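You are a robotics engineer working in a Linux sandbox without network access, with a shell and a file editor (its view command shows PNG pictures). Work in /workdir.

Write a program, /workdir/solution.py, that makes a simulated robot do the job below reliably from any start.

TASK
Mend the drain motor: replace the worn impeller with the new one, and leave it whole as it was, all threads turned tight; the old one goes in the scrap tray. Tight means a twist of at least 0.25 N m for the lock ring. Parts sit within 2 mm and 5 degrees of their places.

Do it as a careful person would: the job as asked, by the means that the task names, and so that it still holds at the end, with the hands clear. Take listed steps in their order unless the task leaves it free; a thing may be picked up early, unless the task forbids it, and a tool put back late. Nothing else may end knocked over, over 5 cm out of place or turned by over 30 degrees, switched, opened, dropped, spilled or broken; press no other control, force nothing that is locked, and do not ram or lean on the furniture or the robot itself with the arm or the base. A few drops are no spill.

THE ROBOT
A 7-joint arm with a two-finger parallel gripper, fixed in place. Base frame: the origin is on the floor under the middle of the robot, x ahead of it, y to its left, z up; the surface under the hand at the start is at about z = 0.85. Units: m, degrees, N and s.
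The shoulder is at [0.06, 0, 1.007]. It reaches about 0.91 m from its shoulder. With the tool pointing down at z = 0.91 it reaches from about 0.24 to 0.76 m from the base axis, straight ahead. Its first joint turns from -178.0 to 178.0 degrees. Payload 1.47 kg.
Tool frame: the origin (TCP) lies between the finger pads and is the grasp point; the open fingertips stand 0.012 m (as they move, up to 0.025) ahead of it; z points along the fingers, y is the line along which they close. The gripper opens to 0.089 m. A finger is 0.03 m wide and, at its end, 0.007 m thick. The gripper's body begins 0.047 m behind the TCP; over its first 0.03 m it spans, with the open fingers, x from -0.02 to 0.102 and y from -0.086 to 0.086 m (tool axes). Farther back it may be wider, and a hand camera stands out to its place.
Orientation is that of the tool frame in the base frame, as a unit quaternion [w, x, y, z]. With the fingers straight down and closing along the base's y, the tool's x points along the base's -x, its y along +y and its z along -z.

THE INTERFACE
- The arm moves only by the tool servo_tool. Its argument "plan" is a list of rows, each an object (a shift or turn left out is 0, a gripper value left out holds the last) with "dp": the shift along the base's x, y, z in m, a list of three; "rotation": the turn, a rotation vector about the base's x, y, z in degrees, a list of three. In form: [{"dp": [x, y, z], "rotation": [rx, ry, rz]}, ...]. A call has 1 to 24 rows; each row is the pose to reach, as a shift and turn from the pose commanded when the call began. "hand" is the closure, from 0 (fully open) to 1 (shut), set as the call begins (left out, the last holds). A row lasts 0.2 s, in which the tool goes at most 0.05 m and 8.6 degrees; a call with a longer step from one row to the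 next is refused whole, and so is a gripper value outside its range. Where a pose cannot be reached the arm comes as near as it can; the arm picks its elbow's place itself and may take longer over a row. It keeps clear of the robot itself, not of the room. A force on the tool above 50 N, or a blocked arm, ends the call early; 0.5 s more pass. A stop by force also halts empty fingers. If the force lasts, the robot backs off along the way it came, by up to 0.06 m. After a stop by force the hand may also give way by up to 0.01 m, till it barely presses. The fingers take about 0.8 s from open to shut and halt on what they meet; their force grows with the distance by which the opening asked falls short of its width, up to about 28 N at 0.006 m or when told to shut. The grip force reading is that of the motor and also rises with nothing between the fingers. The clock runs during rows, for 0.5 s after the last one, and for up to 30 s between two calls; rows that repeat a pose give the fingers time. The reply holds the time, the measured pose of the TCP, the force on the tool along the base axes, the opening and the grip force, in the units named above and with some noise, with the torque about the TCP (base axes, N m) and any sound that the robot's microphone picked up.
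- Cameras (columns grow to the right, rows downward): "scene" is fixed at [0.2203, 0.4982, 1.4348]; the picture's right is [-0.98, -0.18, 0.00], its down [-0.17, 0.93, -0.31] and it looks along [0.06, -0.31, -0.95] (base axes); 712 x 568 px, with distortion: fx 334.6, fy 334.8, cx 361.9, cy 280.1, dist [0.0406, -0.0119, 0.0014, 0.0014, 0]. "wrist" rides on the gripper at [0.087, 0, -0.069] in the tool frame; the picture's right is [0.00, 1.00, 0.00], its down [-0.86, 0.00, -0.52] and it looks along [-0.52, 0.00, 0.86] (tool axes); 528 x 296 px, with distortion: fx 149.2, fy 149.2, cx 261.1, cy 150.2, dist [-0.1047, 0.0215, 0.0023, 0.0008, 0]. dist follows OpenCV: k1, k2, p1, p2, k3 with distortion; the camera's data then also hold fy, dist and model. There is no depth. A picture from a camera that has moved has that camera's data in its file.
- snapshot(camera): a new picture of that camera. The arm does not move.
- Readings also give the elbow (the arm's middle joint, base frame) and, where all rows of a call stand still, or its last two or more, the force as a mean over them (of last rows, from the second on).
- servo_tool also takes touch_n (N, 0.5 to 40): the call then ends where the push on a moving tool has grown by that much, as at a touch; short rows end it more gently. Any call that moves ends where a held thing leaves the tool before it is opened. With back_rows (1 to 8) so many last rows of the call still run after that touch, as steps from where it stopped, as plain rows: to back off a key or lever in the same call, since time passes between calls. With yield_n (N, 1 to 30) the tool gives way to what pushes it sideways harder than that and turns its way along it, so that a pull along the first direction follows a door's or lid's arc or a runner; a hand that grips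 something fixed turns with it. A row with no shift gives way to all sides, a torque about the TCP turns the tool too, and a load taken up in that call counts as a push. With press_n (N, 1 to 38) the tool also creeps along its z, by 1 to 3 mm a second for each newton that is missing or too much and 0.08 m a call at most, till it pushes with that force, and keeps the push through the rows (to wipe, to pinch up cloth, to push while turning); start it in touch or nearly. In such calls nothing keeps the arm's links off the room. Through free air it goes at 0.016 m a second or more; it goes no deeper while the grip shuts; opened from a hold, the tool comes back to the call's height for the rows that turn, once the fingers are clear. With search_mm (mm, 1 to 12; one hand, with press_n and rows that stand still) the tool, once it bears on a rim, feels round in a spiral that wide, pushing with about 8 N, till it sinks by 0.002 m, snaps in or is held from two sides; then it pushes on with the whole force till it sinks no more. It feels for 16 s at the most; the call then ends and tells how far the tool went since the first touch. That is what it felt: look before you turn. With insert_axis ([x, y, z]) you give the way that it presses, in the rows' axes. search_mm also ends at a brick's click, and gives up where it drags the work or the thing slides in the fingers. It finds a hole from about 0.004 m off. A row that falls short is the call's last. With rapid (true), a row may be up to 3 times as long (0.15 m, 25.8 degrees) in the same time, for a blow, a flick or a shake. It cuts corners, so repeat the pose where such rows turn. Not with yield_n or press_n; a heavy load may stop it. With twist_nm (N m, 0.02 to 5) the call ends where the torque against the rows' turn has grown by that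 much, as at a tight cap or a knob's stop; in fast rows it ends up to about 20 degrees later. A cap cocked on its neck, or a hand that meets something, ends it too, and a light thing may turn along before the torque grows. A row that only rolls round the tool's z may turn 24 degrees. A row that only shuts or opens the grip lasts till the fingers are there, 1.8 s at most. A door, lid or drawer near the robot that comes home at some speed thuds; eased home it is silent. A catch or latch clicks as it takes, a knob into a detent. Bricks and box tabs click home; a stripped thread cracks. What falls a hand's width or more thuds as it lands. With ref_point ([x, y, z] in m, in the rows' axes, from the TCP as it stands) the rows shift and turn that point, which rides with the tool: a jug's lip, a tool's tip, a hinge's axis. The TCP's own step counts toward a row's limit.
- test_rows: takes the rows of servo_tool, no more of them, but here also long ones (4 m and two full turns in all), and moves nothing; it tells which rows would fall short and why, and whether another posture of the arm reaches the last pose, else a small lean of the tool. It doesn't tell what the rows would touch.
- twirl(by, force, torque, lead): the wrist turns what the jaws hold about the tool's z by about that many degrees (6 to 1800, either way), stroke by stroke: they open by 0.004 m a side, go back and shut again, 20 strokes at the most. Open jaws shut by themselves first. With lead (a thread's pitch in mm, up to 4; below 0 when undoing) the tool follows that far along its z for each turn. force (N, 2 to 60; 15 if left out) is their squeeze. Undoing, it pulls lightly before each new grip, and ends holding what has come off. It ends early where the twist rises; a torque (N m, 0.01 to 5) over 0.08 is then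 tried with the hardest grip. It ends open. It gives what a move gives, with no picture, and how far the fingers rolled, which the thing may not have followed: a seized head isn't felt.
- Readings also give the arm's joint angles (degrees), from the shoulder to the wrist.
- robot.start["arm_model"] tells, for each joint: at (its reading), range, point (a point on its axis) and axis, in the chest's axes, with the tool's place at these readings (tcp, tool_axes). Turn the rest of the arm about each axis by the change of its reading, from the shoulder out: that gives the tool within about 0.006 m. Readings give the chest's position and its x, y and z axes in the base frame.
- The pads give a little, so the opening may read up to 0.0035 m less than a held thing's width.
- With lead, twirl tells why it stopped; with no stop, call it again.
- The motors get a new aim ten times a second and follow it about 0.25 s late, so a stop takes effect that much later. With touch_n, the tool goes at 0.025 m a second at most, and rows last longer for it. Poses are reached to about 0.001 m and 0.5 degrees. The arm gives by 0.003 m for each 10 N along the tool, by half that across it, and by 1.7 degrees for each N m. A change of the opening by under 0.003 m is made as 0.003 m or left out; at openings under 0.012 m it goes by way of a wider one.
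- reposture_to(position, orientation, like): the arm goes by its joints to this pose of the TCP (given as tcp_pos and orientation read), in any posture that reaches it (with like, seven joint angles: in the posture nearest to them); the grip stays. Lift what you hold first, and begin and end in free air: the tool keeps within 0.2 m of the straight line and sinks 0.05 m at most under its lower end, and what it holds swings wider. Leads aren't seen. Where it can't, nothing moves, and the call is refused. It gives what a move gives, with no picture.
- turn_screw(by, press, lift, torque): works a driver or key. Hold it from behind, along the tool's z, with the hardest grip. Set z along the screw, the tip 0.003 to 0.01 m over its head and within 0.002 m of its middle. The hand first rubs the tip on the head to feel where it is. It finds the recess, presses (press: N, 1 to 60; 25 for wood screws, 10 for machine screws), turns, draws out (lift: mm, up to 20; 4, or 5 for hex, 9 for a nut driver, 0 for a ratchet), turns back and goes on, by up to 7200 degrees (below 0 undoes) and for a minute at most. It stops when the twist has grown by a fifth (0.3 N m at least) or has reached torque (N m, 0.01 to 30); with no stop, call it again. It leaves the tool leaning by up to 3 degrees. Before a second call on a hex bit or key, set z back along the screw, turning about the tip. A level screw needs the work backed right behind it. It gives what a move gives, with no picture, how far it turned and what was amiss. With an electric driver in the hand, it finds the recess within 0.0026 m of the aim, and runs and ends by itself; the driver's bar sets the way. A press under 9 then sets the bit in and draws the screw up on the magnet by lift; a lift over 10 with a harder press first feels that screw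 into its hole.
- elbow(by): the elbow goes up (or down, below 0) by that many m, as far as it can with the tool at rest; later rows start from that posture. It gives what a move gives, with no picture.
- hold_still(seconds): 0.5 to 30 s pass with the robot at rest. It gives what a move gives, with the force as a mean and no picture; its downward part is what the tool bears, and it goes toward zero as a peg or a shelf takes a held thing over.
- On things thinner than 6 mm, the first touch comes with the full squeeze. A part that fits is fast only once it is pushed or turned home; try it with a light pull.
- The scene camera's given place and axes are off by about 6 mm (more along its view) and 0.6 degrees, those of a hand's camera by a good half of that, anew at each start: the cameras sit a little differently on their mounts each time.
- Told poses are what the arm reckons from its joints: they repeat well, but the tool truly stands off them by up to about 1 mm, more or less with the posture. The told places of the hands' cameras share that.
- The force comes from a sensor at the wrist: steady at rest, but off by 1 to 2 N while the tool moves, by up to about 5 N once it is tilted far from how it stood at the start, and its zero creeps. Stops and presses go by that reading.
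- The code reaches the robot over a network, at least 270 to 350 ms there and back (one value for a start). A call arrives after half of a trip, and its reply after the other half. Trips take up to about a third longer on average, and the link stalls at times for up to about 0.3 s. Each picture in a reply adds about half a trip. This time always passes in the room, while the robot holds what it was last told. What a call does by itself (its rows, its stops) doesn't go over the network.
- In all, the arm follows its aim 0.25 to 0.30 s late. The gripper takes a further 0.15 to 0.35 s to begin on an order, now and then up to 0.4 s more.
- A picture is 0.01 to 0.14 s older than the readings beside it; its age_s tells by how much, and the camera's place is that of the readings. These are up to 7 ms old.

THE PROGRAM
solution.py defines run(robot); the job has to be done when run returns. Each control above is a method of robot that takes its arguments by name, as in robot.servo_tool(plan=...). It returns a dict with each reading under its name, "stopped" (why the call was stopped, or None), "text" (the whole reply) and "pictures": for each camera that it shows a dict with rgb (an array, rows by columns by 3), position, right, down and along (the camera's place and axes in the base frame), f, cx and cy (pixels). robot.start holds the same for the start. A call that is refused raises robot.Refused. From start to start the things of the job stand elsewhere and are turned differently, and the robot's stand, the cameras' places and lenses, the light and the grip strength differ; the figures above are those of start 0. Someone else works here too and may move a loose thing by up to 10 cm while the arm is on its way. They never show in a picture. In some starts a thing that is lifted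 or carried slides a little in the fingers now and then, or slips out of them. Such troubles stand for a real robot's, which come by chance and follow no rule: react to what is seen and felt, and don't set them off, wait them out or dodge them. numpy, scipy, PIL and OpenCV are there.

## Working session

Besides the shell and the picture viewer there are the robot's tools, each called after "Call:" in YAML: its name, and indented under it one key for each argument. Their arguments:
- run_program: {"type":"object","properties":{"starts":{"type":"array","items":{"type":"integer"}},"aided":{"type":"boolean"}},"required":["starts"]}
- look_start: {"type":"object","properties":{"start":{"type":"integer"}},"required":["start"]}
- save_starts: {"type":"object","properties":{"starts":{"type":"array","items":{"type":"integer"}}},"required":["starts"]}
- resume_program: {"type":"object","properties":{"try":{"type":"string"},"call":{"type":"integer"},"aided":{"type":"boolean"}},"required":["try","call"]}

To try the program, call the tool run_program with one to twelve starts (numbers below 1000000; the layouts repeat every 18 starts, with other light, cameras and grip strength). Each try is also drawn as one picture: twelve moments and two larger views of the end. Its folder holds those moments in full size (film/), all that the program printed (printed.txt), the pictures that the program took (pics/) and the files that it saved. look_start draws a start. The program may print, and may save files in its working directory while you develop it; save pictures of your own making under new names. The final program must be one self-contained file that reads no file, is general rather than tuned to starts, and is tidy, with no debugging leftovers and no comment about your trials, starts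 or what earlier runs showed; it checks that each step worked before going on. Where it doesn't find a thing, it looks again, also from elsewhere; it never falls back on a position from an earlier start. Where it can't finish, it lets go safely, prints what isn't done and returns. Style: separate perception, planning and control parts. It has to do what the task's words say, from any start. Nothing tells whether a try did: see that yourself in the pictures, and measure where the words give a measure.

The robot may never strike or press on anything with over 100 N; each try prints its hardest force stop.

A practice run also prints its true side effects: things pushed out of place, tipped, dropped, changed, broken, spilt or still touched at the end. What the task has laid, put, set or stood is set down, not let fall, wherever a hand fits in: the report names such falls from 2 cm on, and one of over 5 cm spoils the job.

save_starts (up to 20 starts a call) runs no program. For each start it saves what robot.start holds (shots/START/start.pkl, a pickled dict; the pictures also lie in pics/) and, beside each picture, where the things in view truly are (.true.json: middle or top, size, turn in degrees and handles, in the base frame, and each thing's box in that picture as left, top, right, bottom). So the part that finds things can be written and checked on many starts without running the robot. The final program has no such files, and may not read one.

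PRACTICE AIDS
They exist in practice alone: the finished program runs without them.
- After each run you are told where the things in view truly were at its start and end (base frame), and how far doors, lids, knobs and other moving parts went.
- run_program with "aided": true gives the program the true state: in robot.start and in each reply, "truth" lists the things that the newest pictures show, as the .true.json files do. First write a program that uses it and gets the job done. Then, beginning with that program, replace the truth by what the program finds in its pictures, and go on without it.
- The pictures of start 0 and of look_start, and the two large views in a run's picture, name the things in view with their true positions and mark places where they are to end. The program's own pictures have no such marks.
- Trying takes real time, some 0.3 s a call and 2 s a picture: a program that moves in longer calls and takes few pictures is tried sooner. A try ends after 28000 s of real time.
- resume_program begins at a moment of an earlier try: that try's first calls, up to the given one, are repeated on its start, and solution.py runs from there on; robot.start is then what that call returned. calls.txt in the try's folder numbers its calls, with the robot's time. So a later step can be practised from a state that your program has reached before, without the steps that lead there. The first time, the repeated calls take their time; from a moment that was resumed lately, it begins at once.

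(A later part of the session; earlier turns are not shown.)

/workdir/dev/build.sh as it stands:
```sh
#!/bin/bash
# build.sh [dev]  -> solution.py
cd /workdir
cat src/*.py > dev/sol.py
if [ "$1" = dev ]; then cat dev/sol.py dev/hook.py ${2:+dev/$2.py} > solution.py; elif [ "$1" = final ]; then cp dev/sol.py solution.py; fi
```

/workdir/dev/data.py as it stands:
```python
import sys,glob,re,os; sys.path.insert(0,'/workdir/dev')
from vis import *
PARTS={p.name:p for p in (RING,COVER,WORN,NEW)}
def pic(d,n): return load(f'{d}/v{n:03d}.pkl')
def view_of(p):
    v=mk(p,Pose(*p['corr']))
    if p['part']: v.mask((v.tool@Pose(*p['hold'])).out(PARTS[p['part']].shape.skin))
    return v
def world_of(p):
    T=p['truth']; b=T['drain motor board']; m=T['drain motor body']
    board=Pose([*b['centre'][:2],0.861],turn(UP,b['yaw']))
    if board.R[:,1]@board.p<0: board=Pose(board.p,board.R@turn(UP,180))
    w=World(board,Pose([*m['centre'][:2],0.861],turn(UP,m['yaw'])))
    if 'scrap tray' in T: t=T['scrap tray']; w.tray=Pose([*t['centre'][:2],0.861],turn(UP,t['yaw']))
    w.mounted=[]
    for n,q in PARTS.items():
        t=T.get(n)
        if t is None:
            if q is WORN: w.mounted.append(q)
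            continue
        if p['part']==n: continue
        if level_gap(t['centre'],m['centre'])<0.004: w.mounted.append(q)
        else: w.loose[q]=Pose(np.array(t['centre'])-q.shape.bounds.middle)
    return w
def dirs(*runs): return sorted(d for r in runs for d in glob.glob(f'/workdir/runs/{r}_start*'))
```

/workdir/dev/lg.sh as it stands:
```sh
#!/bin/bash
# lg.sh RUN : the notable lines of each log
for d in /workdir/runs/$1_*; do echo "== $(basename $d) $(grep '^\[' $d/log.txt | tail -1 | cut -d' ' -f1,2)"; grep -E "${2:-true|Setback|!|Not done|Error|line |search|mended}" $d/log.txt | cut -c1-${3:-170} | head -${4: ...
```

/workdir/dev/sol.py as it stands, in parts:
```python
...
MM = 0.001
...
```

Call:
run_program:
  starts: [300,301,302,303,304,305,306,307,308,309,310,311]
  aided: true

```text
start 300: the program ran to its end; ended at 661 s after 257 calls; force stops 0; side effects: none; picture: runs/029_start300/film.png
truly, at the start (base frame, m): drain motor body middle [0.504, 0.315, 0.901], turned -50.0 degrees; new impeller middle [0.514, 0.166, 0.876], turned 19.0 degrees; pump cover middle [0.504, 0.315, 0.952], turned -50.0 degrees; lock ring middle [0.504, 0.315, 0.935], turned -50.0 degrees; scrap top [0.634, 0.198, 0.865], turned 169.0 degrees; laundry brush middle [0.162, 0.559, 0.871], turned -35.0 degrees; leaflet middle [0.471, 0.542, 0.997], turned -45.0 degrees; sealer arm middle [0.516, 0.621, 1.021], turned to -28.0 degrees (shut -28.0, open 0.0); drain motor board middle [0.456, 0.329, 0.855], turned -45.0 degrees; laundry soap bar middle [0.042, 0.679, 0.867], turned -30.0 degrees
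truly, at the end (base frame, m): drain motor body middle [0.505, 0.316, 0.901], turned -50.0 degrees; pump cover middle [0.505, 0.317, 0.952], turned -51.0 degrees; lock ring middle [0.505, 0.316, 0.935], turned -8.0 degrees; worn impeller middle [0.634, 0.198, 0.88], turned -57.0 degrees; scrap top [0.634, 0.198, 0.865], turned 169.0 degrees; drain motor board middle [0.456, 0.329, 0.855], turned -45.0 degrees; leaflet middle [0.471, 0.542, 0.997], turned -45.0 degrees; scrap tray middle [0.634, 0.198, 0.872], turned 169.0 degrees; button press lever middle [0.738, 0.383, 1.142], turned to -0.0 degrees (shut 0.0, open 45.0); press ram middle [0.721, 0.41, 0.998], slid to -0.0 (shut 0.0, open 0.052); sealer heat dial middle [0.552, 0.538, 0.886], turned to 0.0 degrees (shut 0.0, open 240.0); sealer arm middle [0.516, 0.621, 1.021], turned to -28.0 degrees (shut -28.0, open 0.0)
truly, parts that move: sealer arm turns from -28 (shut) to 0 (open) degrees: -28 at the start, -28 to -28 on the way, -28 at the end; button press lever turns from 0 (shut) to 45 (open) degrees: -0 at the start, -0 to -0 on the way, -0 at the end; press ram slides from 0 (shut) to 52 (open) mm: -0 at the start, -0 to -0 on the way, -0 at the end; sealer heat dial turns from 0 (shut) to 240 (open) degrees: 0 at the start, 0 to 0 on the way, 0 at the end; ultrasonic timer turns from 0 (shut) to 270 (open) degrees: 0 at the start, 0 to 0 on the way, 0 at the end
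The drain motor is mended.

start 301: the program ran to its end; ended at 664 s after 259 calls; force stops 0; side effects: none; picture: runs/029_start301/film.png
truly, at the start (base frame, m): drain motor body middle [0.456, 0.459, 0.901], turned -67.0 degrees; new impeller middle [0.633, 0.357, 0.876], turned 107.0 degrees; pump cover middle [0.456, 0.459, 0.952], turned -67.0 degrees; lock ring middle [0.456, 0.459, 0.935], turned -67.0 degrees; worn impeller middle [0.456, 0.459, 0.938], turned -67.0 degrees; scrap top [0.65, 0.267, 0.865], turned -45.0 degrees; laundry brush middle [0.198, 0.665, 0.871], turned -35.0 degrees; laundry soap bar middle [0.077, 0.785, 0.867], turned -30.0 degrees
truly, at the end (base frame, m): drain motor body middle [0.456, 0.46, 0.901], turned -68.0 degrees; new impeller middle [0.456, 0.46, 0.938], turned 54.0 degrees; pump cover middle [0.456, 0.461, 0.952], turned -69.0 degrees; lock ring middle [0.456, 0.46, 0.935], turned -30.0 degrees; worn impeller middle [0.65, 0.269, 0.88], turned -71.0 degrees; scrap top [0.65, 0.268, 0.865], turned -45.0 degrees; drain motor board middle [0.487, 0.433, 0.855], turned -45.0 degrees; scrap tray middle [0.65, 0.268, 0.872], turned -45.0 degrees; leaflet middle [0.506, 0.648, 0.997], turned -45.0 degrees
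truly, parts that move: sealer arm turns from -28 (shut) to 0 (open) degrees: -28 at the start, -28 to -28 on the way, -28 at the end; press ram slides from 0 (shut) to 52 (open) mm: -0 at the start, -0 to -0 on the way, -0 at the end; ultrasonic timer turns from 0 (shut) to 270 (open) degrees: 0 at the start, 0 to 0 on the way, 0 at the end; button press lever turns from 0 (shut) to 45 (open) degrees: -0 at the start, -0 to -0 on the way, -0 at the end
The drain motor is mended.

start 302: the program ran to its end; ended at 636 s after 249 calls; force stops 0; side effects: none; picture: runs/029_start302/film.png
truly, at the start (base frame, m): drain motor body middle [0.323, 0.345, 0.901], turned -37.0 degrees; new impeller middle [0.471, 0.277, 0.876], turned -120.0 degrees; pump cover middle [0.323, 0.345, 0.952], turned -37.0 degrees; lock ring middle [0.323, 0.345, 0.935], turned -37.0 degrees; worn impeller middle [0.323, 0.345, 0.938], turned -37.0 degrees; scrap top [0.511, 0.188, 0.865], turned 133.0 degrees; scrap tray middle [0.511, 0.188, 0.872], turned 133.0 degrees; button blank middle [0.665, -0.014, 0.859], turned -45.0 degrees; button blank middle [0.693, -0.042, 0.859], turned -45.0 degrees; belt buckle middle [0.704, 0.011, 0.857], turned -45.0 degrees; button tray middle [0.707, -0.028, 0.862], turned -45.0 degrees; button blank middle [0.721, -0.07, 0.859], turned -45.0 degrees
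truly, at the end (base frame, m): drain motor body middle [0.323, 0.346, 0.901], turned -37.0 degrees; new impeller middle [0.323, 0.346, 0.938], turned -157.0 degrees; pump cover middle [0.323, 0.346, 0.952], turned -38.0 degrees; lock ring middle [0.323, 0.346, 0.935], turned 10.0 degrees; worn impeller middle [0.513, 0.188, 0.88], turned -42.0 degrees; scrap top [0.511, 0.188, 0.865], turned 133.0 degrees; drain motor board middle [0.338, 0.355, 0.855], turned -46.0 degrees; leaflet middle [0.365, 0.578, 0.997], turned -45.0 degrees; scrap tray middle [0.511, 0.188, 0.872], turned 133.0 degrees; button press lever middle [0.632, 0.419, 1.142], turned to -0.0 degrees (shut 0.0, open 45.0); press ram middle [0.615, 0.446, 0.998], slid to -0.0 (shut 0.0, open 0.052); sealer arm middle [0.41, 0.657, 1.021], turned to -28.0 degrees (shut -28.0, open 0.0); sealer heat dial middle [0.446, 0.574, 0.886], turned to 0.0 degrees (shut 0.0, open 240.0)
truly, parts that move: button press lever turns from 0 (shut) to 45 (open) degrees: -0 at the start, -0 to -0 on the way, -0 at the end; press ram slides from 0 (shut) to 52 (open) mm: -0 at the start, -0 to -0 on the way, -0 at the end; sealer arm turns from -28 (shut) to 0 (open) degrees: -28 at the start, -28 to -28 on the way, -28 at the end; sealer heat dial turns from 0 (shut) to 240 (open) degrees: 0 at the start, 0 to 0 on the way, 0 at the end; ultrasonic timer turns from 0 (shut) to 270 (open) degrees: 0 at the start, 0 to 0 on the way, 0 at the end; till key 1 slides from 0 (shut) to 3 (open) mm: -0 at the start, -0 to -0 on the way, -0 at the end
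The drain motor is mended.

start 303: the program ran to its end; ended at 655 s after 258 calls; force stops 0; side effects: none; picture: runs/029_start303/film.png
truly, at the start (base frame, m): drain motor body middle [0.468, 0.459, 0.901], turned -37.0 degrees; new impeller middle [0.423, 0.35, 0.871], turned -35.0 degrees; pump cover middle [0.468, 0.459, 0.952], turned -37.0 degrees; lock ring middle [0.468, 0.459, 0.935], turned -37.0 degrees; scrap top [0.655, 0.271, 0.865], turned -45.0 degrees; scrap tray middle [0.655, 0.271, 0.872], turned -45.0 degrees
truly, at the end (base frame, m): drain motor body middle [0.468, 0.459, 0.901], turned -37.0 degrees; pump cover middle [0.467, 0.459, 0.952], turned -37.0 degrees; lock ring middle [0.468, 0.459, 0.935], turned 22.0 degrees; worn impeller middle [0.656, 0.271, 0.88], turned -41.0 degrees; scrap top [0.655, 0.271, 0.865], turned -45.0 degrees; drain motor board middle [0.491, 0.435, 0.855], turned -45.0 degrees; scrap tray middle [0.655, 0.271, 0.872], turned -45.0 degrees; leaflet middle [0.506, 0.648, 0.997], turned -45.0 degrees
truly, parts that move: sealer arm turns from -28 (shut) to 0 (open) degrees: -28 at the start, -28 to -28 on the way, -28 at the end; press ram slides from 0 (shut) to 52 (open) mm: -0 at the start, -0 to -0 on the way, -0 at the end; button press lever turns from 0 (shut) to 45 (open) degrees: -0 at the start, -0 to -0 on the way, -0 at the end; ultrasonic timer turns from 0 (shut) to 270 (open) degrees: 0 at the start, 0 to 0 on the way, 0 at the end
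The drain motor is mended.

start 304: the program ran to its end; ended at 665 s after 261 calls; force stops 0; side effects: none; picture: runs/029_start304/film.png
truly, at the start (base frame, m): drain motor body middle [0.399, 0.344, 0.901], turned -49.0 degrees; new impeller middle [0.526, 0.219, 0.876], turned 27.0 degrees; pump cover middle [0.399, 0.344, 0.952], turned -49.0 degrees; lock ring middle [0.399, 0.344, 0.935], turned -49.0 degrees; worn impeller middle [0.399, 0.344, 0.938], turned -49.0 degrees; scrap top [0.612, 0.156, 0.865], turned -41.0 degrees; drain motor board middle [0.436, 0.307, 0.855], turned -41.0 degrees; leaflet middle [0.506, 0.578, 0.997], turned -45.0 degrees; scrap tray middle [0.612, 0.156, 0.872], turned -41.0 degrees
truly, at the end (base frame, m): drain motor body middle [0.399, 0.344, 0.901], turned -49.0 degrees; new impeller middle [0.399, 0.344, 0.938], turned 10.0 degrees; pump cover middle [0.4, 0.345, 0.952], turned -53.0 degrees; lock ring middle [0.399, 0.344, 0.935], turned 0.0 degrees; worn impeller middle [0.587, 0.142, 0.88], turned -40.0 degrees; scrap top [0.612, 0.156, 0.865], turned -41.0 degrees; drain motor board middle [0.436, 0.308, 0.855], turned -41.0 degrees; leaflet middle [0.506, 0.578, 0.997], turned -45.0 degrees; scrap tray middle [0.612, 0.156, 0.872], turned -41.0 degrees; laundry brush middle [0.198, 0.594, 0.871], turned -35.0 degrees
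truly, parts that move: press ram slides from 0 (shut) to 52 (open) mm: -0 at the start, -0 to -0 on the way, -0 at the end; ultrasonic timer turns from 0 (shut) to 270 (open) degrees: 0 at the start, 0 to 0 on the way, 0 at the end; printer switch turns from 0 (shut) to 50 (open) degrees: -0 at the start, -0 to -0 on the way, -0 at the end; button press lever turns from 0 (shut) to 45 (open) degrees: -0 at the start, -0 to -0 on the way, -0 at the end; till key 1 slides from 0 (shut) to 3 (open) mm: -0 at the start, -0 to -0 on the way, -0 at the end
The drain motor is mended.

start 305: the program ran to its end; ended at 648 s after 255 calls; force stops 0; side effects: none; picture: runs/029_start305/film.png
truly, at the start (base frame, m): drain motor body middle [0.369, 0.35, 0.901], turned -49.0 degrees; new impeller middle [0.455, 0.277, 0.876], turned 70.0 degrees; pump cover middle [0.369, 0.35, 0.952], turned -49.0 degrees; lock ring middle [0.369, 0.35, 0.935], turned -49.0 degrees; worn impeller middle [0.369, 0.35, 0.938], turned -49.0 degrees; scrap top [0.487, 0.168, 0.865], turned 49.0 degrees; laundry brush middle [0.056, 0.594, 0.871], turned -35.0 degrees; leaflet middle [0.365, 0.578, 0.997], turned -45.0 degrees; drain motor board middle [0.35, 0.364, 0.855], turned -45.0 degrees
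truly, at the end (base frame, m): drain motor body middle [0.369, 0.351, 0.901], turned -49.0 degrees; new impeller middle [0.369, 0.351, 0.938], turned 71.0 degrees; pump cover middle [0.369, 0.352, 0.952], turned -47.0 degrees; lock ring middle [0.369, 0.351, 0.935], turned 3.0 degrees; worn impeller middle [0.489, 0.167, 0.88], turned -50.0 degrees; scrap top [0.487, 0.168, 0.865], turned 49.0 degrees; drain motor board middle [0.35, 0.365, 0.855], turned -45.0 degrees; leaflet middle [0.365, 0.578, 0.997], turned -45.0 degrees; scrap tray middle [0.487, 0.168, 0.872], turned 49.0 degrees; button press lever middle [0.632, 0.419, 1.142], turned to -0.0 degrees (shut 0.0, open 45.0); press ram middle [0.615, 0.446, 0.998], slid to -0.0 (shut 0.0, open 0.052); sealer arm middle [0.41, 0.657, 1.021], turned to -28.0 degrees (shut -28.0, open 0.0); sealer heat dial middle [0.446, 0.574, 0.886], turned to 0.0 degrees (shut 0.0, open 240.0)
truly, parts that move: sealer arm turns from -28 (shut) to 0 (open) degrees: -28 at the start, -28 to -28 on the way, -28 at the end; sealer heat dial turns from 0 (shut) to 240 (open) degrees: 0 at the start, 0 to 0 on the way, 0 at the end; press ram slides from 0 (shut) to 52 (open) mm: -0 at the start, -0 to -0 on the way, -0 at the end; ultrasonic timer turns from 0 (shut) to 270 (open) degrees: 0 at the start, 0 to 0 on the way, 0 at the end; print key slides from 0 (shut) to 3 (open) mm: -0 at the start, -0 to -0 on the way, -0 at the end; printer switch turns from 0 (shut) to 50 (open) degrees: -0 at the start, -0 to -0 on the way, -0 at the end; button press lever turns from 0 (shut) to 45 (open) degrees: -0 at the start, -0 to -0 on the way, -0 at the end; till key 4 slides from 0 (shut) to 3 (open) mm: -0 at the start, -0 to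 -0 on the way, -0 at the end
The drain motor is mended.

start 306: the program ran to its end; ended at 654 s after 259 calls; force stops 0; side effects: none; picture: runs/029_start306/film.png
truly, at the start (base frame, m): drain motor body middle [0.419, 0.479, 0.901], turned -62.0 degrees; new impeller middle [0.454, 0.348, 0.876], turned -135.0 degrees; pump cover middle [0.419, 0.479, 0.952], turned -62.0 degrees; lock ring middle [0.419, 0.479, 0.935], turned -62.0 degrees; worn impeller middle [0.419, 0.479, 0.938], turned -62.0 degrees; scrap top [0.576, 0.342, 0.865], turned -44.0 degrees; drain motor board middle [0.409, 0.502, 0.855], turned -44.0 degrees; leaflet middle [0.436, 0.719, 0.997], turned -45.0 degrees; scrap tray middle [0.576, 0.342, 0.872], turned -44.0 degrees; button press lever middle [0.703, 0.56, 1.142], turned to -0.0 degrees (shut 0.0, open 45.0); sealer arm middle [0.48, 0.798, 1.021], turned to -28.0 degrees (shut -28.0, open 0.0)
truly, at the end (base frame, m): drain motor body middle [0.419, 0.48, 0.901], turned -63.0 degrees; new impeller middle [0.42, 0.48, 0.938], turned -116.0 degrees; pump cover middle [0.42, 0.481, 0.952], turned -64.0 degrees; lock ring middle [0.419, 0.48, 0.935], turned -9.0 degrees; worn impeller middle [0.578, 0.343, 0.88], turned -70.0 degrees; scrap top [0.576, 0.342, 0.865], turned -44.0 degrees; drain motor board middle [0.409, 0.503, 0.855], turned -44.0 degrees; scrap tray middle [0.576, 0.342, 0.872], turned -44.0 degrees
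truly, parts that move: button press lever turns from 0 (shut) to 45 (open) degrees: -0 at the start, -0 to -0 on the way, -0 at the end; sealer arm turns from -28 (shut) to 0 (open) degrees: -28 at the start, -28 to -28 on the way, -28 at the end; press ram slides from 0 (shut) to 52 (open) mm: -0 at the start, -0 to -0 on the way, -0 at the end; ultrasonic timer turns from 0 (shut) to 270 (open) degrees: 0 at the start, 0 to 0 on the way, 0 at the end
The drain motor is mended.

start 307: the program ran to its end; ended at 739 s after 304 calls; force stops 0; side effects: none; picture: runs/029_start307/film.png
truly, at the start (base frame, m): drain motor body middle [0.423, 0.233, 0.901], turned -44.0 degrees; new impeller middle [0.357, 0.333, 0.876], turned 161.0 degrees; pump cover middle [0.423, 0.233, 0.952], turned -44.0 degrees; lock ring middle [0.423, 0.233, 0.935], turned -44.0 degrees; scrap top [0.573, 0.124, 0.865], turned -45.0 degrees; drain motor board middle [0.408, 0.287, 0.855], turned -45.0 degrees; scrap tray middle [0.573, 0.124, 0.872], turned -45.0 degrees
truly, at the end (base frame, m): drain motor body middle [0.423, 0.234, 0.901], turned -44.0 degrees; pump cover middle [0.424, 0.235, 0.952], turned -55.0 degrees; lock ring middle [0.423, 0.234, 0.935], turned 15.0 degrees; worn impeller middle [0.575, 0.124, 0.88], turned -43.0 degrees; scrap top [0.573, 0.124, 0.865], turned -45.0 degrees; drain motor board middle [0.408, 0.287, 0.855], turned -45.0 degrees; scrap tray middle [0.573, 0.124, 0.872], turned -45.0 degrees; leaflet middle [0.436, 0.507, 0.997], turned -45.0 degrees; button press lever middle [0.703, 0.348, 1.142], turned to -0.0 degrees (shut 0.0, open 45.0); press ram middle [0.686, 0.375, 0.998], slid to -0.0 (shut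 0.0, open 0.052)
truly, parts that move: button press lever turns from 0 (shut) to 45 (open) degrees: -0 at the start, -0 to -0 on the way, -0 at the end; press ram slides from 0 (shut) to 52 (open) mm: -0 at the start, -0 to -0 on the way, -0 at the end; ultrasonic timer turns from 0 (shut) to 270 (open) degrees: 0 at the start, 0 to 0 on the way, 0 at the end
The drain motor is mended.

start 308: the program ran to its end; ended at 695 s after 273 calls; force stops 0; side effects: none; picture: runs/029_start308/film.png
truly, at the start (base frame, m): drain motor body middle [0.28, 0.425, 0.901], turned -31.0 degrees; new impeller middle [0.303, 0.26, 0.872], turned -83.0 degrees; pump cover middle [0.28, 0.425, 0.952], turned -31.0 degrees; lock ring middle [0.28, 0.425, 0.935], turned -31.0 degrees; scrap top [0.523, 0.284, 0.865], turned 174.0 degrees; leaflet middle [0.365, 0.577, 0.997], turned -45.0 degrees; laundry brush middle [0.057, 0.594, 0.871], turned -35.0 degrees; drain motor board middle [0.35, 0.364, 0.855], turned -45.0 degrees
truly, at the end (base frame, m): drain motor body middle [0.28, 0.425, 0.901], turned -31.0 degrees; new impeller middle [0.28, 0.426, 0.938], turned -91.0 degrees; pump cover middle [0.28, 0.426, 0.952], turned -34.0 degrees; lock ring middle [0.28, 0.425, 0.935], turned 16.0 degrees; worn impeller middle [0.521, 0.262, 0.88], turned -21.0 degrees; scrap top [0.523, 0.284, 0.865], turned 173.0 degrees; drain motor board middle [0.35, 0.364, 0.855], turned -45.0 degrees; leaflet middle [0.365, 0.577, 0.997], turned -45.0 degrees; sealer arm middle [0.41, 0.657, 1.021], turned to -28.0 degrees (shut -28.0, open 0.0); scrap tray middle [0.523, 0.284, 0.872], turned 173.0 degrees; laundry brush middle [0.057, 0.594,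 0.871], turned -35.0 degrees; button press lever middle [0.632, 0.418, 1.142], turned to -0.0 degrees (shut 0.0, open 45.0); press ram middle [0.615, 0.445, 0.998], slid to -0.0 (shut 0.0, open 0.052)
truly, parts that move: sealer arm turns from -28 (shut) to 0 (open) degrees: -28 at the start, -28 to -28 on the way, -28 at the end; button press lever turns from 0 (shut) to 45 (open) degrees: -0 at the start, -0 to -0 on the way, -0 at the end; press ram slides from 0 (shut) to 52 (open) mm: -0 at the start, -0 to -0 on the way, -0 at the end; ultrasonic timer turns from 0 (shut) to 270 (open) degrees: 0 at the start, 0 to 0 on the way, 0 at the end
The drain motor is mended.

start 309: the program ran to its end; ended at 642 s after 257 calls; force stops 0; side effects: none; picture: runs/029_start309/film.png
truly, at the start (base frame, m): drain motor body middle [0.347, 0.47, 0.901], turned -48.0 degrees; new impeller middle [0.266, 0.388, 0.876], turned 3.0 degrees; pump cover middle [0.347, 0.47, 0.952], turned -48.0 degrees; lock ring middle [0.347, 0.47, 0.935], turned -48.0 degrees; scrap top [0.514, 0.271, 0.865], turned -45.0 degrees; scrap tray middle [0.514, 0.271, 0.872], turned -45.0 degrees; button blank middle [0.665, 0.057, 0.859], turned -45.0 degrees; drain motor board middle [0.35, 0.435, 0.855], turned -45.0 degrees; button blank middle [0.693, 0.029, 0.859], turned -45.0 degrees; belt buckle middle [0.704, 0.082, 0.857], turned -45.0 degrees; button tray middle [0.707, 0.043, 0.862], turned -45.0 degrees; button press lever middle [0.632, 0.489, 1.142], turned to -0.0 degrees (shut 0.0, open 45.0)
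truly, at the end (base frame, m): drain motor body middle [0.347, 0.471, 0.901], turned -48.0 degrees; pump cover middle [0.347, 0.471, 0.952], turned -50.0 degrees; lock ring middle [0.347, 0.471, 0.935], turned 13.0 degrees; worn impeller middle [0.515, 0.272, 0.88], turned -31.0 degrees; scrap top [0.514, 0.271, 0.865], turned -45.0 degrees; drain motor board middle [0.35, 0.435, 0.855], turned -45.0 degrees; scrap tray middle [0.514, 0.271, 0.872], turned -45.0 degrees; leaflet middle [0.365, 0.648, 0.997], turned -45.0 degrees; button press lever middle [0.632, 0.489, 1.142], turned to -0.0 degrees (shut 0.0, open 45.0); press ram middle [0.615, 0.516, 0.998], slid to -0.0 (shut 0.0, open 0.052); sealer arm middle [0.41, 0.727, 1.021], turned to -28.0 degrees (shut -28.0, open 0.0)
truly, parts that move: button press lever turns from 0 (shut) to 45 (open) degrees: -0 at the start, -0 to -0 on the way, -0 at the end; press ram slides from 0 (shut) to 52 (open) mm: -0 at the start, -0 to -0 on the way, -0 at the end; sealer arm turns from -28 (shut) to 0 (open) degrees: -28 at the start, -28 to -28 on the way, -28 at the end; print key slides from 0 (shut) to 3 (open) mm: -0 at the start, -0 to -0 on the way, -0 at the end; ultrasonic timer turns from 0 (shut) to 270 (open) degrees: 0 at the start, 0 to 0 on the way, 0 at the end; till key 1 slides from 0 (shut) to 3 (open) mm: -0 at the start, -0 to -0 on the way, -0 at the end
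The drain motor is mended.

start 310: the program ran to its end; ended at 718 s after 283 calls; force stops 0; side effects: none; picture: runs/029_start310/film.png
truly, at the start (base frame, m): drain motor body middle [0.4, 0.369, 0.901], turned -53.0 degrees; new impeller middle [0.512, 0.133, 0.876], turned -90.0 degrees; pump cover middle [0.4, 0.369, 0.952], turned -53.0 degrees; lock ring middle [0.4, 0.369, 0.935], turned -53.0 degrees; scrap top [0.612, 0.258, 0.865], turned -39.0 degrees
truly, at the end (base frame, m): drain motor body middle [0.4, 0.37, 0.901], turned -53.0 degrees; pump cover middle [0.4, 0.37, 0.952], turned -52.0 degrees; lock ring middle [0.4, 0.37, 0.935], turned 5.0 degrees; worn impeller middle [0.599, 0.241, 0.88], turned -45.0 degrees; scrap top [0.612, 0.258, 0.865], turned -39.0 degrees; drain motor board middle [0.443, 0.326, 0.855], turned -43.0 degrees; leaflet middle [0.471, 0.542, 0.997], turned -45.0 degrees; scrap tray middle [0.612, 0.258, 0.872], turned -39.0 degrees; laundry brush middle [0.162, 0.559, 0.871], turned -35.0 degrees; button press lever middle [0.738, 0.383, 1.142], turned to -0.0 degrees (shut 0.0, open 45.0); press ram middle [0.721, 0.41, 0.998], slid to -0.0 (shut 0.0, open 0.052)
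truly, parts that move: button press lever turns from 0 (shut) to 45 (open) degrees: -0 at the start, -0 to -0 on the way, -0 at the end; press ram slides from 0 (shut) to 52 (open) mm: -0 at the start, -0 to -0 on the way, -0 at the end; ultrasonic timer turns from 0 (shut) to 270 (open) degrees: 0 at the start, 0 to 0 on the way, 0 at the end; printer switch turns from 0 (shut) to 50 (open) degrees: -0 at the start, -0 to -0 on the way, -0 at the end; laundry scale tare button slides from 0 (shut) to 2 (open) mm: -0 at the start, -0 to -0 on the way, -0 at the end
The drain motor is mended.

start 311: the program ran to its end; ended at 620 s after 252 calls; force stops 0; side effects: none; picture: runs/029_start311/film.png
truly, at the start (base frame, m): drain motor body middle [0.381, 0.421, 0.901], turned -35.0 degrees; new impeller middle [0.433, 0.296, 0.876], turned -89.0 degrees; pump cover middle [0.381, 0.421, 0.952], turned -35.0 degrees; lock ring middle [0.381, 0.421, 0.935], turned -35.0 degrees; scrap top [0.505, 0.193, 0.865], turned -100.0 degrees; laundry brush middle [0.092, 0.629, 0.871], turned -35.0 degrees; leaflet middle [0.4, 0.613, 0.997], turned -45.0 degrees; drain motor board middle [0.385, 0.4, 0.855], turned -45.0 degrees; sealer arm middle [0.445, 0.692, 1.021], turned to -28.0 degrees (shut -28.0, open 0.0)
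truly, at the end (base frame, m): drain motor body middle [0.381, 0.421, 0.901], turned -35.0 degrees; pump cover middle [0.38, 0.422, 0.952], turned -37.0 degrees; lock ring middle [0.381, 0.421, 0.935], turned 17.0 degrees; worn impeller middle [0.507, 0.192, 0.88], turned -41.0 degrees; scrap top [0.505, 0.193, 0.865], turned -100.0 degrees; drain motor board middle [0.385, 0.4, 0.855], turned -45.0 degrees; scrap tray middle [0.505, 0.193, 0.872], turned -100.0 degrees; leaflet middle [0.4, 0.613, 0.997], turned -45.0 degrees; button press lever middle [0.668, 0.454, 1.142], turned to -0.0 degrees (shut 0.0, open 45.0); press ram middle [0.65, 0.481, 0.998], slid to -0.0 (shut 0.0, open 0.052); sealer arm middle [0.445, 0.692, 1.021], turned to -28.0 degrees (shut -28.0, open 0.0); sealer heat dial middle [0.481, 0.609, 0.886], turned to 0.0 degrees (shut 0.0, open 240.0)
truly, parts that move: sealer arm turns from -28 (shut) to 0 (open) degrees: -28 at the start, -28 to -28 on the way, -28 at the end; button press lever turns from 0 (shut) to 45 (open) degrees: -0 at the start, -0 to -0 on the way, -0 at the end; press ram slides from 0 (shut) to 52 (open) mm: -0 at the start, -0 to -0 on the way, -0 at the end; sealer heat dial turns from 0 (shut) to 240 (open) degrees: 0 at the start, 0 to 0 on the way, 0 at the end; ultrasonic timer turns from 0 (shut) to 270 (open) degrees: 0 at the start, 0 to 0 on the way, 0 at the end; laundry scale tare button slides from 0 (shut) to 2 (open) mm: -0 at the start, -0 to -0 on the way, -0 at the end
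The drain motor is mended.
```

```bash
cd /workdir && dev/lg.sh 029 'Setback|true |!|search|sits' 120 200 | awk '!/sits/ || /False/'; grep -h "sits pump" runs/029*/log.txt; for d in runs/029*; do grep tighten $d/log.txt | tail -1; done; grep -h "locate" runs/029_start304/log.txt runs/029_start307/log.txt | cut -c1-90
```

```text
== 029_start300 [643s v50]
== 029_start301 [645s v51]
== 029_start302 [616s v47]
   true hold worn impeller [ 0.19  0.1  -2.2 ] 1 v 24
   true hold worn impeller [-0.15  0.17 -2.5 ] 1 v 25
== 029_start303 [636s v50]
   true moved new impeller [-79.  61.  -6.] tilt 0 v 10
   true hold worn impeller [-0.78  0.96 -2.  ] 1 v 28
== 029_start304 [632s v49]
   true moved worn impeller [-27. -14.   0.] tilt 0 v 46
== 029_start305 [629s v50]
   true moved pump cover [-61.  50.   0.] tilt 0 v 34
   true hold lock ring [-0.48 -1.78  0.25] 0 v 46
== 029_start306 [636s v52]
   true moved pump cover [-63.  29.   0.] tilt 0 v 36
== 029_start307 [721s v60]
   true hold pump cover [-3.18 -0.65  0.21] 1 v 38
Setback: the pump cover has slid in the fingers.
   true hold pump cover [-2.26  0.08  0.4 ] 1 v 39
   true hold pump cover [0.22 0.15 6.6 ] 2 v 44
Setback: the pump cover has slid in the fingers.
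   true hold pump cover [ 0.2  -0.07  6.9 ] 2 v 45
== 029_start308 [671s v52]
   true hold new impeller [0.57 0.   0.01] 30 v 32
== 029_start309 [624s v50]
   true moved pump cover [ 83. -36.   0.] tilt 0 v 34
== 029_start310 [700s v58]
   true hold lock ring [-1.01 -1.01 -2.15] 0 v 17
   true hold pump cover [-1.18 -0.17 -1.7 ] 0 v 21
   true hold new impeller [-0.4   0.25 -5.56] 0 v 33
Setback: the new impeller has slid in the fingers.
   true hold new impeller [-0.28  0.15 -5.06] 0 v 34
   true hold new impeller [-0.52 -0.19 -1.7 ] 0 v 41
   true hold pump cover [-0.31  0.49 -1.9 ] 0 v 48
== 029_start311 [602s v47]
   sits pump cover True [ 0.03 -0.03 -0.14] 0.0 0.84
   sits pump cover True [ 0.03 -0.03 -0.13] 0.2 0.83
   sits pump cover True [-0.02  0.01  0.08] 0.1 0.85
   sits pump cover True [-0.06  0.02  0.18] 0.3 0.84
   sits pump cover True [ 0.06 -0.07 -0.31] 0.4 0.82
   sits pump cover True [-0.05  0.03  0.16] 0.1 0.83
   sits pump cover True [-0.05  0.03  0.15] 0.1 0.81
   sits pump cover True [ 0.02 -0.02 -0.12] 0.2 0.83
   sits pump cover True [-0.04  0.01  0.09] 0.2 0.84
   sits pump cover True [ 0.05 -0.02 -0.17] 0.2 0.83
   sits pump cover True [ 0.05 -0.04 -0.17] 0.3 0.81
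   sits pump cover True [-0.01  0.    0.02] 0.1 0.83
   tighten 0.4 0.0535
   tighten 0.51 0.054
   tighten 0.49 0.054
   tighten 0.43 0.0553
   tighten 0.41 0.054
   tighten 0.47 0.0539
   tighten 0.42 0.0556
   tighten 0.54 0.0536
   tighten 0.44 0.0541
   tighten 0.41 0.0541
   tighten 0.43 0.0536
   tighten 0.54 0.0552
[62s v11] locate ['new impeller'] new impel [0.2 0.5 1.1] tilt 0/0 j[32, 9, -7, 110, 1, 60
[318s v27] locate ['worn impeller'] worn impe [-0.4  0.3  1.1] tilt 0/0 j[19, 22, -3, 94, 
[333s v29] locate ['new impeller'] new impel [0.1 0.8 1.1] tilt 0/0 j[16, 10, 10, 110, -2,
[386s v35] locate ['pump cover'] pump cove [-0.3  0.1  0.9] tilt 0/0 j[3, -17, 14, 141, 5,
[436s v41] locate ['lock ring'] lock ring [-0.5  0.8  1. ] tilt 0/0 j[40, 8, 24, 115, -4, 
[632s v49] locate ['worn impeller'] worn impe [-0.1 -0.   1.1] tilt 0/0 j[3, 16, 14, 102, 
[65s v12] locate ['new impeller'] new impel [0.4 0.3 1. ] tilt 0/0 j[37, -2, 11, 125, 0, 5
[317s v28] locate ['worn impeller'] worn impe [ 0.6 -0.7  1. ] tilt 0/0 j[19, 13, -6, 106,
[333s v30] locate ['new impeller'] new impel [ 0.4 -0.1  1. ] tilt 0/0 j[37, -2, 11, 125, 
[386s v36] locate ['pump cover'] pump cove [ 0.2 -0.3  0.8] tilt 0/0 j[8, -32, 13, 152, 8,
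[440s v42] locate ['pump cover'] pump cove [ 0.1 -0.6  0.8] tilt 0/0 j[14, -31, 7, 152, 4,
[492s v48] locate ['pump cover'] pump cove [ 0.2 -0.5  0.8] tilt 0/0 j[14, -32, 7, 152, 4,
[542s v54] locate ['lock ring'] lock ring [ 0.1 -0.8  1. ] tilt 0/0 j[25, -16, -16, 142, -
[721s v60] locate ['worn impeller'] worn impe [ 0.3 -0.4  1. ] tilt 0/0 j[3, 13, 12, 106, 
```

```bash
cd /workdir/dev && cat > /tmp/r.py <<'EOF'
import sys; sys.path.insert(0,'/workdir/dev')
from data import *
for d in dirs('026','028','029'):
    n=len(glob.glob(d+'/v*.pkl')); T=pic(d,n)['truth']
    m=np.array(T['drain motor body']['centre'])
    print(d[-10:], *[f"{k[:4]} {((np.array(T[k]['centre'])-m)/MM).round(1)} t{T[k]['tilt']}" for k in ('pump cover','lock ring','new impeller')])
print(T['pump cover'])
EOF
python /tmp/r.py
```

```text
26_start15 pump [ 0.  1. 51.] t0 lock [ 0.  0. 34.] t0 new  [ 0.  0. 37.] t0
026_start4 pump [ 0. -1. 51.] t0 lock [ 0.  0. 34.] t0 new  [ 0. -1. 37.] t0
026_start8 pump [ 1.  0. 51.] t0 lock [ 0.  0. 34.] t0 new  [ 1.  0. 37.] t0
028_start0 pump [ 1.  0. 51.] t0 lock [ 0.  0. 34.] t0 new  [ 1.  0. 37.] t0
28_start10 pump [ 0.  0. 51.] t0 lock [ 0.  0. 34.] t0 new  [ 0.  0. 37.] t0
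28_start11 pump [ 0.  1. 51.] t0 lock [ 0.  0. 34.] t0 new  [ 0.  0. 37.] t0
28_start16 pump [ 0.  1. 51.] t0 lock [ 0.  0. 34.] t0 new  [ 0.  1. 37.] t0
028_start2 pump [ 0.  0. 51.] t0 lock [ 0.  0. 34.] t0 new  [ 0.  0. 37.] t0
8_start204 pump [-1.  0. 51.] t0 lock [ 0.  0. 34.] t0 new  [-1.  0. 37.] t0
9_start300 pump [ 0.  1. 51.] t0 lock [ 0.  0. 34.] t0 new  [ 0.  0. 37.] t0
9_start301 pump [ 0.  1. 51.] t0 lock [ 0.  0. 34.] t0 new  [ 0.  0. 37.] t0
9_start302 pump [ 0.  0. 51.] t0 lock [ 0.  0. 34.] t0 new  [ 0.  0. 37.] t0
9_start303 pump [-1.  0. 51.] t0 lock [ 0.  0. 34.] t0 new  [ 0.  0. 37.] t0
9_start304 pump [ 1.  1. 51.] t0 lock [ 0.  0. 34.] t0 new  [ 0.  0. 37.] t0
9_start305 pump [ 0.  1. 51.] t0 lock [ 0.  0. 34.] t0 new  [ 0.  0. 37.] t0
9_start306 pump [ 1.  1. 51.] t0 lock [ 0.  0. 34.] t0 new  [ 1.  0. 37.] t0
9_start307 pump [ 1.  1. 51.] t0 lock [ 0.  0. 34.] t0 new  [ 1.  0. 37.] t0
9_start308 pump [ 0.  1. 51.] t0 lock [ 0.  0. 34.] t0 new  [ 0.  1. 37.] t0
9_start309 pump [ 0.  0. 51.] t0 lock [ 0.  0. 34.] t0 new  [ 0.  0. 37.] t0
9_start310 pump [ 0.  0. 51.] t0 lock [ 0.  0. 34.] t0 new  [ 1.  0. 37.] t0
9_start311 pump [-1.  1. 51.] t0 lock [ 0.  0. 34.] t0 new  [ 0.  1. 37.] t0
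{'name': 'pump cover', 'centre': [0.38, 0.422, 0.952], 'size': [0.047, 0.047, 0.043], 'yaw': -37.0, 'tilt': 0, 'foot_top_z': [0.931, 0.974]}
```

```bash
cd /workdir && dev/build.sh dev drops
```

```text
(no output)
```

Call:
run_program:
  starts: [320,322,325,328,331,334]
  aided: true

```text
start 320: the program ran to its end; ended at 683 s after 278 calls; force stops 0; side effects: none; picture: runs/030_start320/film.png
truly, at the start (base frame, m): drain motor body middle [0.323, 0.345, 0.901], turned -37.0 degrees; new impeller middle [0.471, 0.277, 0.876], turned -120.0 degrees; pump cover middle [0.323, 0.345, 0.952], turned -37.0 degrees; lock ring middle [0.323, 0.345, 0.935], turned -37.0 degrees; worn impeller middle [0.323, 0.345, 0.938], turned -37.0 degrees; scrap top [0.511, 0.188, 0.865], turned 133.0 degrees; button press lever middle [0.632, 0.419, 1.142], turned to -0.0 degrees (shut 0.0, open 45.0); press ram middle [0.615, 0.446, 0.998], slid to -0.0 (shut 0.0, open 0.052); scrap tray middle [0.511, 0.188, 0.872], turned 133.0 degrees; drain motor board middle [0.338, 0.355, 0.855], turned -46.0 degrees; ultrasonic timer middle [0.758, 0.242, 0.896], turned to 0.0 degrees (shut 0.0, open 270.0); leaflet middle [0.365, 0.578, 0.997], turned -45.0 degrees; sealer arm middle [0.41, 0.657, 1.021], turned to -28.0 degrees (shut -28.0, open 0.0); button blank middle [0.665, -0.014, 0.859], turned -45.0 degrees; belt buckle middle [0.704, 0.011, 0.857], turned -45.0 degrees
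truly, at the end (base frame, m): drain motor body middle [0.323, 0.345, 0.901], turned -37.0 degrees; pump cover middle [0.323, 0.345, 0.952], turned -37.0 degrees; lock ring middle [0.323, 0.345, 0.935], turned 12.0 degrees; worn impeller middle [0.513, 0.188, 0.88], turned -40.0 degrees; scrap top [0.511, 0.188, 0.865], turned 133.0 degrees; drain motor board middle [0.338, 0.354, 0.855], turned -46.0 degrees; leaflet middle [0.365, 0.578, 0.997], turned -45.0 degrees; scrap tray middle [0.511, 0.188, 0.872], turned 133.0 degrees; button press lever middle [0.632, 0.419, 1.142], turned to -0.0 degrees (shut 0.0, open 45.0); press ram middle [0.615, 0.446, 0.998], slid to -0.0 (shut 0.0, open 0.052); sealer arm middle [0.41, 0.657, 1.021], turned to -28.0 degrees (shut -28.0, open 0.0)
truly, parts that move: button press lever turns from 0 (shut) to 45 (open) degrees: -0 at the start, -0 to -0 on the way, -0 at the end; press ram slides from 0 (shut) to 52 (open) mm: -0 at the start, -0 to -0 on the way, -0 at the end; ultrasonic timer turns from 0 (shut) to 270 (open) degrees: 0 at the start, 0 to 0 on the way, 0 at the end; sealer arm turns from -28 (shut) to 0 (open) degrees: -28 at the start, -28 to -28 on the way, -28 at the end; print key slides from 0 (shut) to 3 (open) mm: -0 at the start, -0 to -0 on the way, -0 at the end; printer switch turns from 0 (shut) to 50 (open) degrees: -0 at the start, -0 to -0 on the way, -0 at the end; till key 1 slides from 0 (shut) to 3 (open) mm: -0 at the start, -0 to -0 on the way, -0 at the end
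The drain motor is mended.

start 322: the program ran to its end; ended at 994 s after 383 calls; force stops 0; side effects: none; picture: runs/030_start322/film.png
truly, at the start (base frame, m): drain motor body middle [0.399, 0.344, 0.901], turned -49.0 degrees; new impeller middle [0.526, 0.219, 0.876], turned 27.0 degrees; pump cover middle [0.399, 0.344, 0.952], turned -49.0 degrees; lock ring middle [0.399, 0.344, 0.935], turned -49.0 degrees; worn impeller middle [0.399, 0.344, 0.938], turned -49.0 degrees; scrap top [0.612, 0.156, 0.865], turned -41.0 degrees; laundry brush middle [0.198, 0.594, 0.871], turned -35.0 degrees; laundry soap bar middle [0.077, 0.714, 0.867], turned -30.0 degrees; leaflet middle [0.506, 0.578, 0.997], turned -45.0 degrees; drain motor board middle [0.436, 0.307, 0.855], turned -41.0 degrees
truly, at the end (base frame, m): drain motor body middle [0.399, 0.344, 0.901], turned -49.0 degrees; new impeller middle [0.399, 0.345, 0.938], turned 12.0 degrees; pump cover middle [0.399, 0.344, 0.952], turned -79.0 degrees; lock ring middle [0.399, 0.344, 0.935], turned -2.0 degrees; worn impeller middle [0.603, 0.167, 0.88], turned -127.0 degrees; scrap top [0.609, 0.16, 0.865], turned -41.0 degrees; drain motor board middle [0.436, 0.308, 0.855], turned -41.0 degrees; leaflet middle [0.506, 0.578, 0.997], turned -45.0 degrees; scrap tray middle [0.609, 0.16, 0.872], turned -41.0 degrees; laundry brush middle [0.198, 0.594, 0.871], turned -35.0 degrees
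truly, parts that move: sealer arm turns from -28 (shut) to 0 (open) degrees: -28 at the start, -28 to -28 on the way, -28 at the end; press ram slides from 0 (shut) to 52 (open) mm: -0 at the start, -0 to -0 on the way, -0 at the end; printer switch turns from 0 (shut) to 50 (open) degrees: -0 at the start, -0 to -0 on the way, -0 at the end; laundry scale tare button slides from 0 (shut) to 2 (open) mm: -0 at the start, -0 to -0 on the way, -0 at the end; button press lever turns from 0 (shut) to 45 (open) degrees: -0 at the start, -0 to -0 on the way, -0 at the end; ultrasonic timer turns from 0 (shut) to 270 (open) degrees: 0 at the start, 0 to 0 on the way, 0 at the end; till key 1 slides from 0 (shut) to 3 (open) mm: -0 at the start, -0 to -0 on the way, -0 at the end; till key 2 slides from 0 (shut) to 3 (open) mm: -0 at the start, -0 to -0 on the way, -0 at the end
The drain motor is mended.

start 325: the program ran to its end; ended at 568 s after 236 calls; force stops 0; side effects: none; picture: runs/030_start325/film.png
truly, at the start (base frame, m): drain motor body middle [0.424, 0.233, 0.901], turned -44.0 degrees; new impeller middle [0.357, 0.333, 0.876], turned 161.0 degrees; pump cover middle [0.424, 0.233, 0.952], turned -44.0 degrees; lock ring middle [0.424, 0.233, 0.935], turned -44.0 degrees; scrap top [0.573, 0.124, 0.865], turned -45.0 degrees; leaflet middle [0.436, 0.507, 0.997], turned -45.0 degrees; sealer arm middle [0.481, 0.586, 1.021], turned to -28.0 degrees (shut -28.0, open 0.0); drain motor board middle [0.408, 0.287, 0.855], turned -45.0 degrees; laundry brush middle [0.127, 0.523, 0.871], turned -35.0 degrees; button press lever middle [0.703, 0.348, 1.142], turned to -0.0 degrees (shut 0.0, open 45.0); print key middle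 [0.311, 0.764, 0.957], slid to -0.0 (shut 0.0, open 0.003); printer switch middle [0.271, 0.808, 0.965], turned to -0.0 degrees (shut 0.0, open 50.0)
truly, at the end (base frame, m): drain motor body middle [0.424, 0.233, 0.901], turned -43.0 degrees; new impeller middle [0.408, 0.279, 0.888], turned 152.0 degrees; pump cover middle [0.34, 0.113, 0.871], turned -49.0 degrees; lock ring middle [0.425, 0.052, 0.858], turned 155.0 degrees; worn impeller middle [0.575, 0.124, 0.88], turned -50.0 degrees; scrap top [0.573, 0.124, 0.865], turned -45.0 degrees; drain motor board middle [0.408, 0.287, 0.855], turned -45.0 degrees; scrap tray middle [0.573, 0.124, 0.872], turned -45.0 degrees; leaflet middle [0.436, 0.507, 0.997], turned -45.0 degrees; button press lever middle [0.703, 0.348, 1.142], turned to -0.0 degrees (shut 0.0, open 45.0); press ram middle [0.686, 0.375, 0.998], slid to -0.0 (shut 0.0, open 0.052); sealer arm middle [0.481, 0.586, 1.021], turned to -28.0 degrees (shut -28.0, open 0.0)
truly, parts that move: sealer arm turns from -28 (shut) to 0 (open) degrees: -28 at the start, -28 to -28 on the way, -28 at the end; button press lever turns from 0 (shut) to 45 (open) degrees: -0 at the start, -0 to -0 on the way, -0 at the end; print key slides from 0 (shut) to 3 (open) mm: -0 at the start, -0 to -0 on the way, -0 at the end; printer switch turns from 0 (shut) to 50 (open) degrees: -0 at the start, -0 to -0 on the way, -0 at the end; press ram slides from 0 (shut) to 52 (open) mm: -0 at the start, -0 to -0 on the way, -0 at the end; ultrasonic timer turns from 0 (shut) to 270 (open) degrees: 0 at the start, 0 to 0 on the way, 0 at the end
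Not done: fit the new impeller; fit the pump cover; fit and tighten the lock ring; check that the worn impeller is still in the tray; move the hand clear.

start 328: the program ran to its end; ended at 896 s after 345 calls; force stops 0; side effects: none; picture: runs/030_start328/film.png
truly, at the start (base frame, m): drain motor body middle [0.4, 0.369, 0.901], turned -53.0 degrees; new impeller middle [0.512, 0.133, 0.876], turned -90.0 degrees; pump cover middle [0.4, 0.369, 0.952], turned -53.0 degrees; lock ring middle [0.4, 0.369, 0.935], turned -53.0 degrees; scrap top [0.613, 0.258, 0.865], turned -39.0 degrees
truly, at the end (base frame, m): drain motor body middle [0.401, 0.37, 0.901], turned -53.0 degrees; pump cover middle [0.401, 0.371, 0.952], turned -23.0 degrees; lock ring middle [0.401, 0.37, 0.935], turned -4.0 degrees; worn impeller middle [0.602, 0.242, 0.88], turned -35.0 degrees; scrap top [0.613, 0.258, 0.865], turned -39.0 degrees; drain motor board middle [0.444, 0.326, 0.855], turned -43.0 degrees; leaflet middle [0.471, 0.542, 0.997], turned -45.0 degrees; scrap tray middle [0.613, 0.258, 0.872], turned -39.0 degrees; laundry brush middle [0.163, 0.559, 0.871], turned -35.0 degrees; sealer arm middle [0.516, 0.621, 1.021], turned to -28.0 degrees (shut -28.0, open 0.0); button press lever middle [0.738, 0.383, 1.142], turned to -0.0 degrees (shut 0.0, open 45.0); press ram middle [0.721, 0.41, 0.998], slid to -0.0 (shut 0.0, open 0.052)
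truly, parts that move: sealer arm turns from -28 (shut) to 0 (open) degrees: -28 at the start, -28 to -28 on the way, -28 at the end; button press lever turns from 0 (shut) to 45 (open) degrees: -0 at the start, -0 to -0 on the way, -0 at the end; press ram slides from 0 (shut) to 52 (open) mm: -0 at the start, -0 to -0 on the way, -0 at the end; print key slides from 0 (shut) to 3 (open) mm: -0 at the start, -0 to -0 on the way, -0 at the end; ultrasonic timer turns from 0 (shut) to 270 (open) degrees: 0 at the start, 0 to 0 on the way, 0 at the end; printer switch turns from 0 (shut) to 50 (open) degrees: -0 at the start, -0 to -0 on the way, -0 at the end; laundry scale tare button slides from 0 (shut) to 2 (open) mm: -0 at the start, -0 to -0 on the way, -0 at the end
The drain motor is mended.

start 331: the program ran to its end; ended at 870 s after 302 calls; force stops 0; side effects: none; picture: runs/030_start331/film.png
truly, at the start (base frame, m): drain motor body middle [0.319, 0.45, 0.901], turned -35.0 degrees; new impeller middle [0.367, 0.27, 0.876], turned -3.0 degrees; pump cover middle [0.319, 0.45, 0.952], turned -35.0 degrees; lock ring middle [0.319, 0.45, 0.935], turned -35.0 degrees; scrap top [0.48, 0.217, 0.865], turned 144.0 degrees; scrap tray middle [0.48, 0.217, 0.872], turned 144.0 degrees
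truly, at the end (base frame, m): drain motor body middle [0.319, 0.45, 0.901], turned -35.0 degrees; new impeller middle [0.367, 0.27, 0.876], turned -3.0 degrees; pump cover middle [0.199, 0.319, 0.871], turned -37.0 degrees; lock ring middle [0.238, 0.508, 0.869], turned 172.0 degrees; worn impeller middle [0.495, 0.206, 0.878], turned -170.0 degrees; scrap top [0.48, 0.217, 0.865], turned 144.0 degrees; drain motor board middle [0.358, 0.386, 0.855], turned -46.0 degrees; leaflet middle [0.4, 0.613, 0.997], turned -45.0 degrees; scrap tray middle [0.48, 0.217, 0.872], turned 144.0 degrees; laundry brush middle [0.092, 0.629, 0.871], turned -35.0 degrees; sealer arm middle [0.445, 0.692, 1.021], turned to -28.0 degrees (shut -28.0, open 0.0); button press lever middle [0.668, 0.454, 1.142], turned to -0.0 degrees (shut 0.0, open 45.0); press ram middle [0.65, 0.481, 0.998], slid to -0.0 (shut 0.0, open 0.052)
truly, parts that move: sealer arm turns from -28 (shut) to 0 (open) degrees: -28 at the start, -28 to -28 on the way, -28 at the end; button press lever turns from 0 (shut) to 45 (open) degrees: -0 at the start, -0 to -0 on the way, -0 at the end; press ram slides from 0 (shut) to 52 (open) mm: -0 at the start, -0 to -0 on the way, -0 at the end; ultrasonic timer turns from 0 (shut) to 270 (open) degrees: 0 at the start, 0 to 0 on the way, 0 at the end; printer switch turns from 0 (shut) to 50 (open) degrees: -0 at the start, -0 to -0 on the way, -0 at the end; laundry scale tare button slides from 0 (shut) to 2 (open) mm: -0 at the start, -0 to -0 on the way, -0 at the end
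Not done: put the worn impeller in the tray; fit the new impeller; fit the pump cover; fit and tighten the lock ring; check that the worn impeller is still in the tray; move the hand clear.

start 334: the program ran to its end; ended at 1340 s after 374 calls; force stops 0; side effects: dp cover on the floor; picture: runs/030_start334/film.png
truly, at the start (base frame, m): drain motor body middle [0.306, 0.512, 0.901], turned -48.0 degrees; new impeller middle [0.373, 0.338, 0.876], turned -41.0 degrees; pump cover middle [0.306, 0.512, 0.952], turned -48.0 degrees; lock ring middle [0.306, 0.512, 0.935], turned -48.0 degrees; worn impeller middle [0.306, 0.512, 0.938], turned -48.0 degrees; scrap top [0.536, 0.303, 0.865], turned -46.0 degrees; drain motor board middle [0.374, 0.468, 0.855], turned -46.0 degrees; leaflet middle [0.401, 0.683, 0.997], turned -45.0 degrees; laundry brush middle [0.092, 0.7, 0.871], turned -35.0 degrees
truly, at the end (base frame, m): drain motor body middle [0.306, 0.512, 0.901], turned -48.0 degrees; new impeller middle [0.373, 0.338, 0.876], turned -41.0 degrees; lock ring middle [0.21, 0.404, 0.858], turned 148.0 degrees; worn impeller middle [0.306, 0.512, 0.938], turned -48.0 degrees; scrap top [0.536, 0.303, 0.865], turned -46.0 degrees; drain motor board middle [0.374, 0.468, 0.855], turned -46.0 degrees; scrap tray middle [0.536, 0.303, 0.872], turned -46.0 degrees; leaflet middle [0.401, 0.683, 0.997], turned -45.0 degrees
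truly, parts that move: sealer arm turns from -28 (shut) to 0 (open) degrees: -28 at the start, -28 to -28 on the way, -28 at the end; press ram slides from 0 (shut) to 52 (open) mm: -0 at the start, -0 to -0 on the way, -0 at the end; button press lever turns from 0 (shut) to 45 (open) degrees: -0 at the start, -0 to -0 on the way, -0 at the end; print key slides from 0 (shut) to 3 (open) mm: -0 at the start, -0 to -0 on the way, -0 at the end; ultrasonic timer turns from 0 (shut) to 270 (open) degrees: 0 at the start, 0 to 0 on the way, 0 at the end
Not done: take the pump cover off; put the worn impeller in the tray; fit the new impeller; fit the pump cover; fit and tighten the lock ring; check that the worn impeller is still in the tray; move t
```

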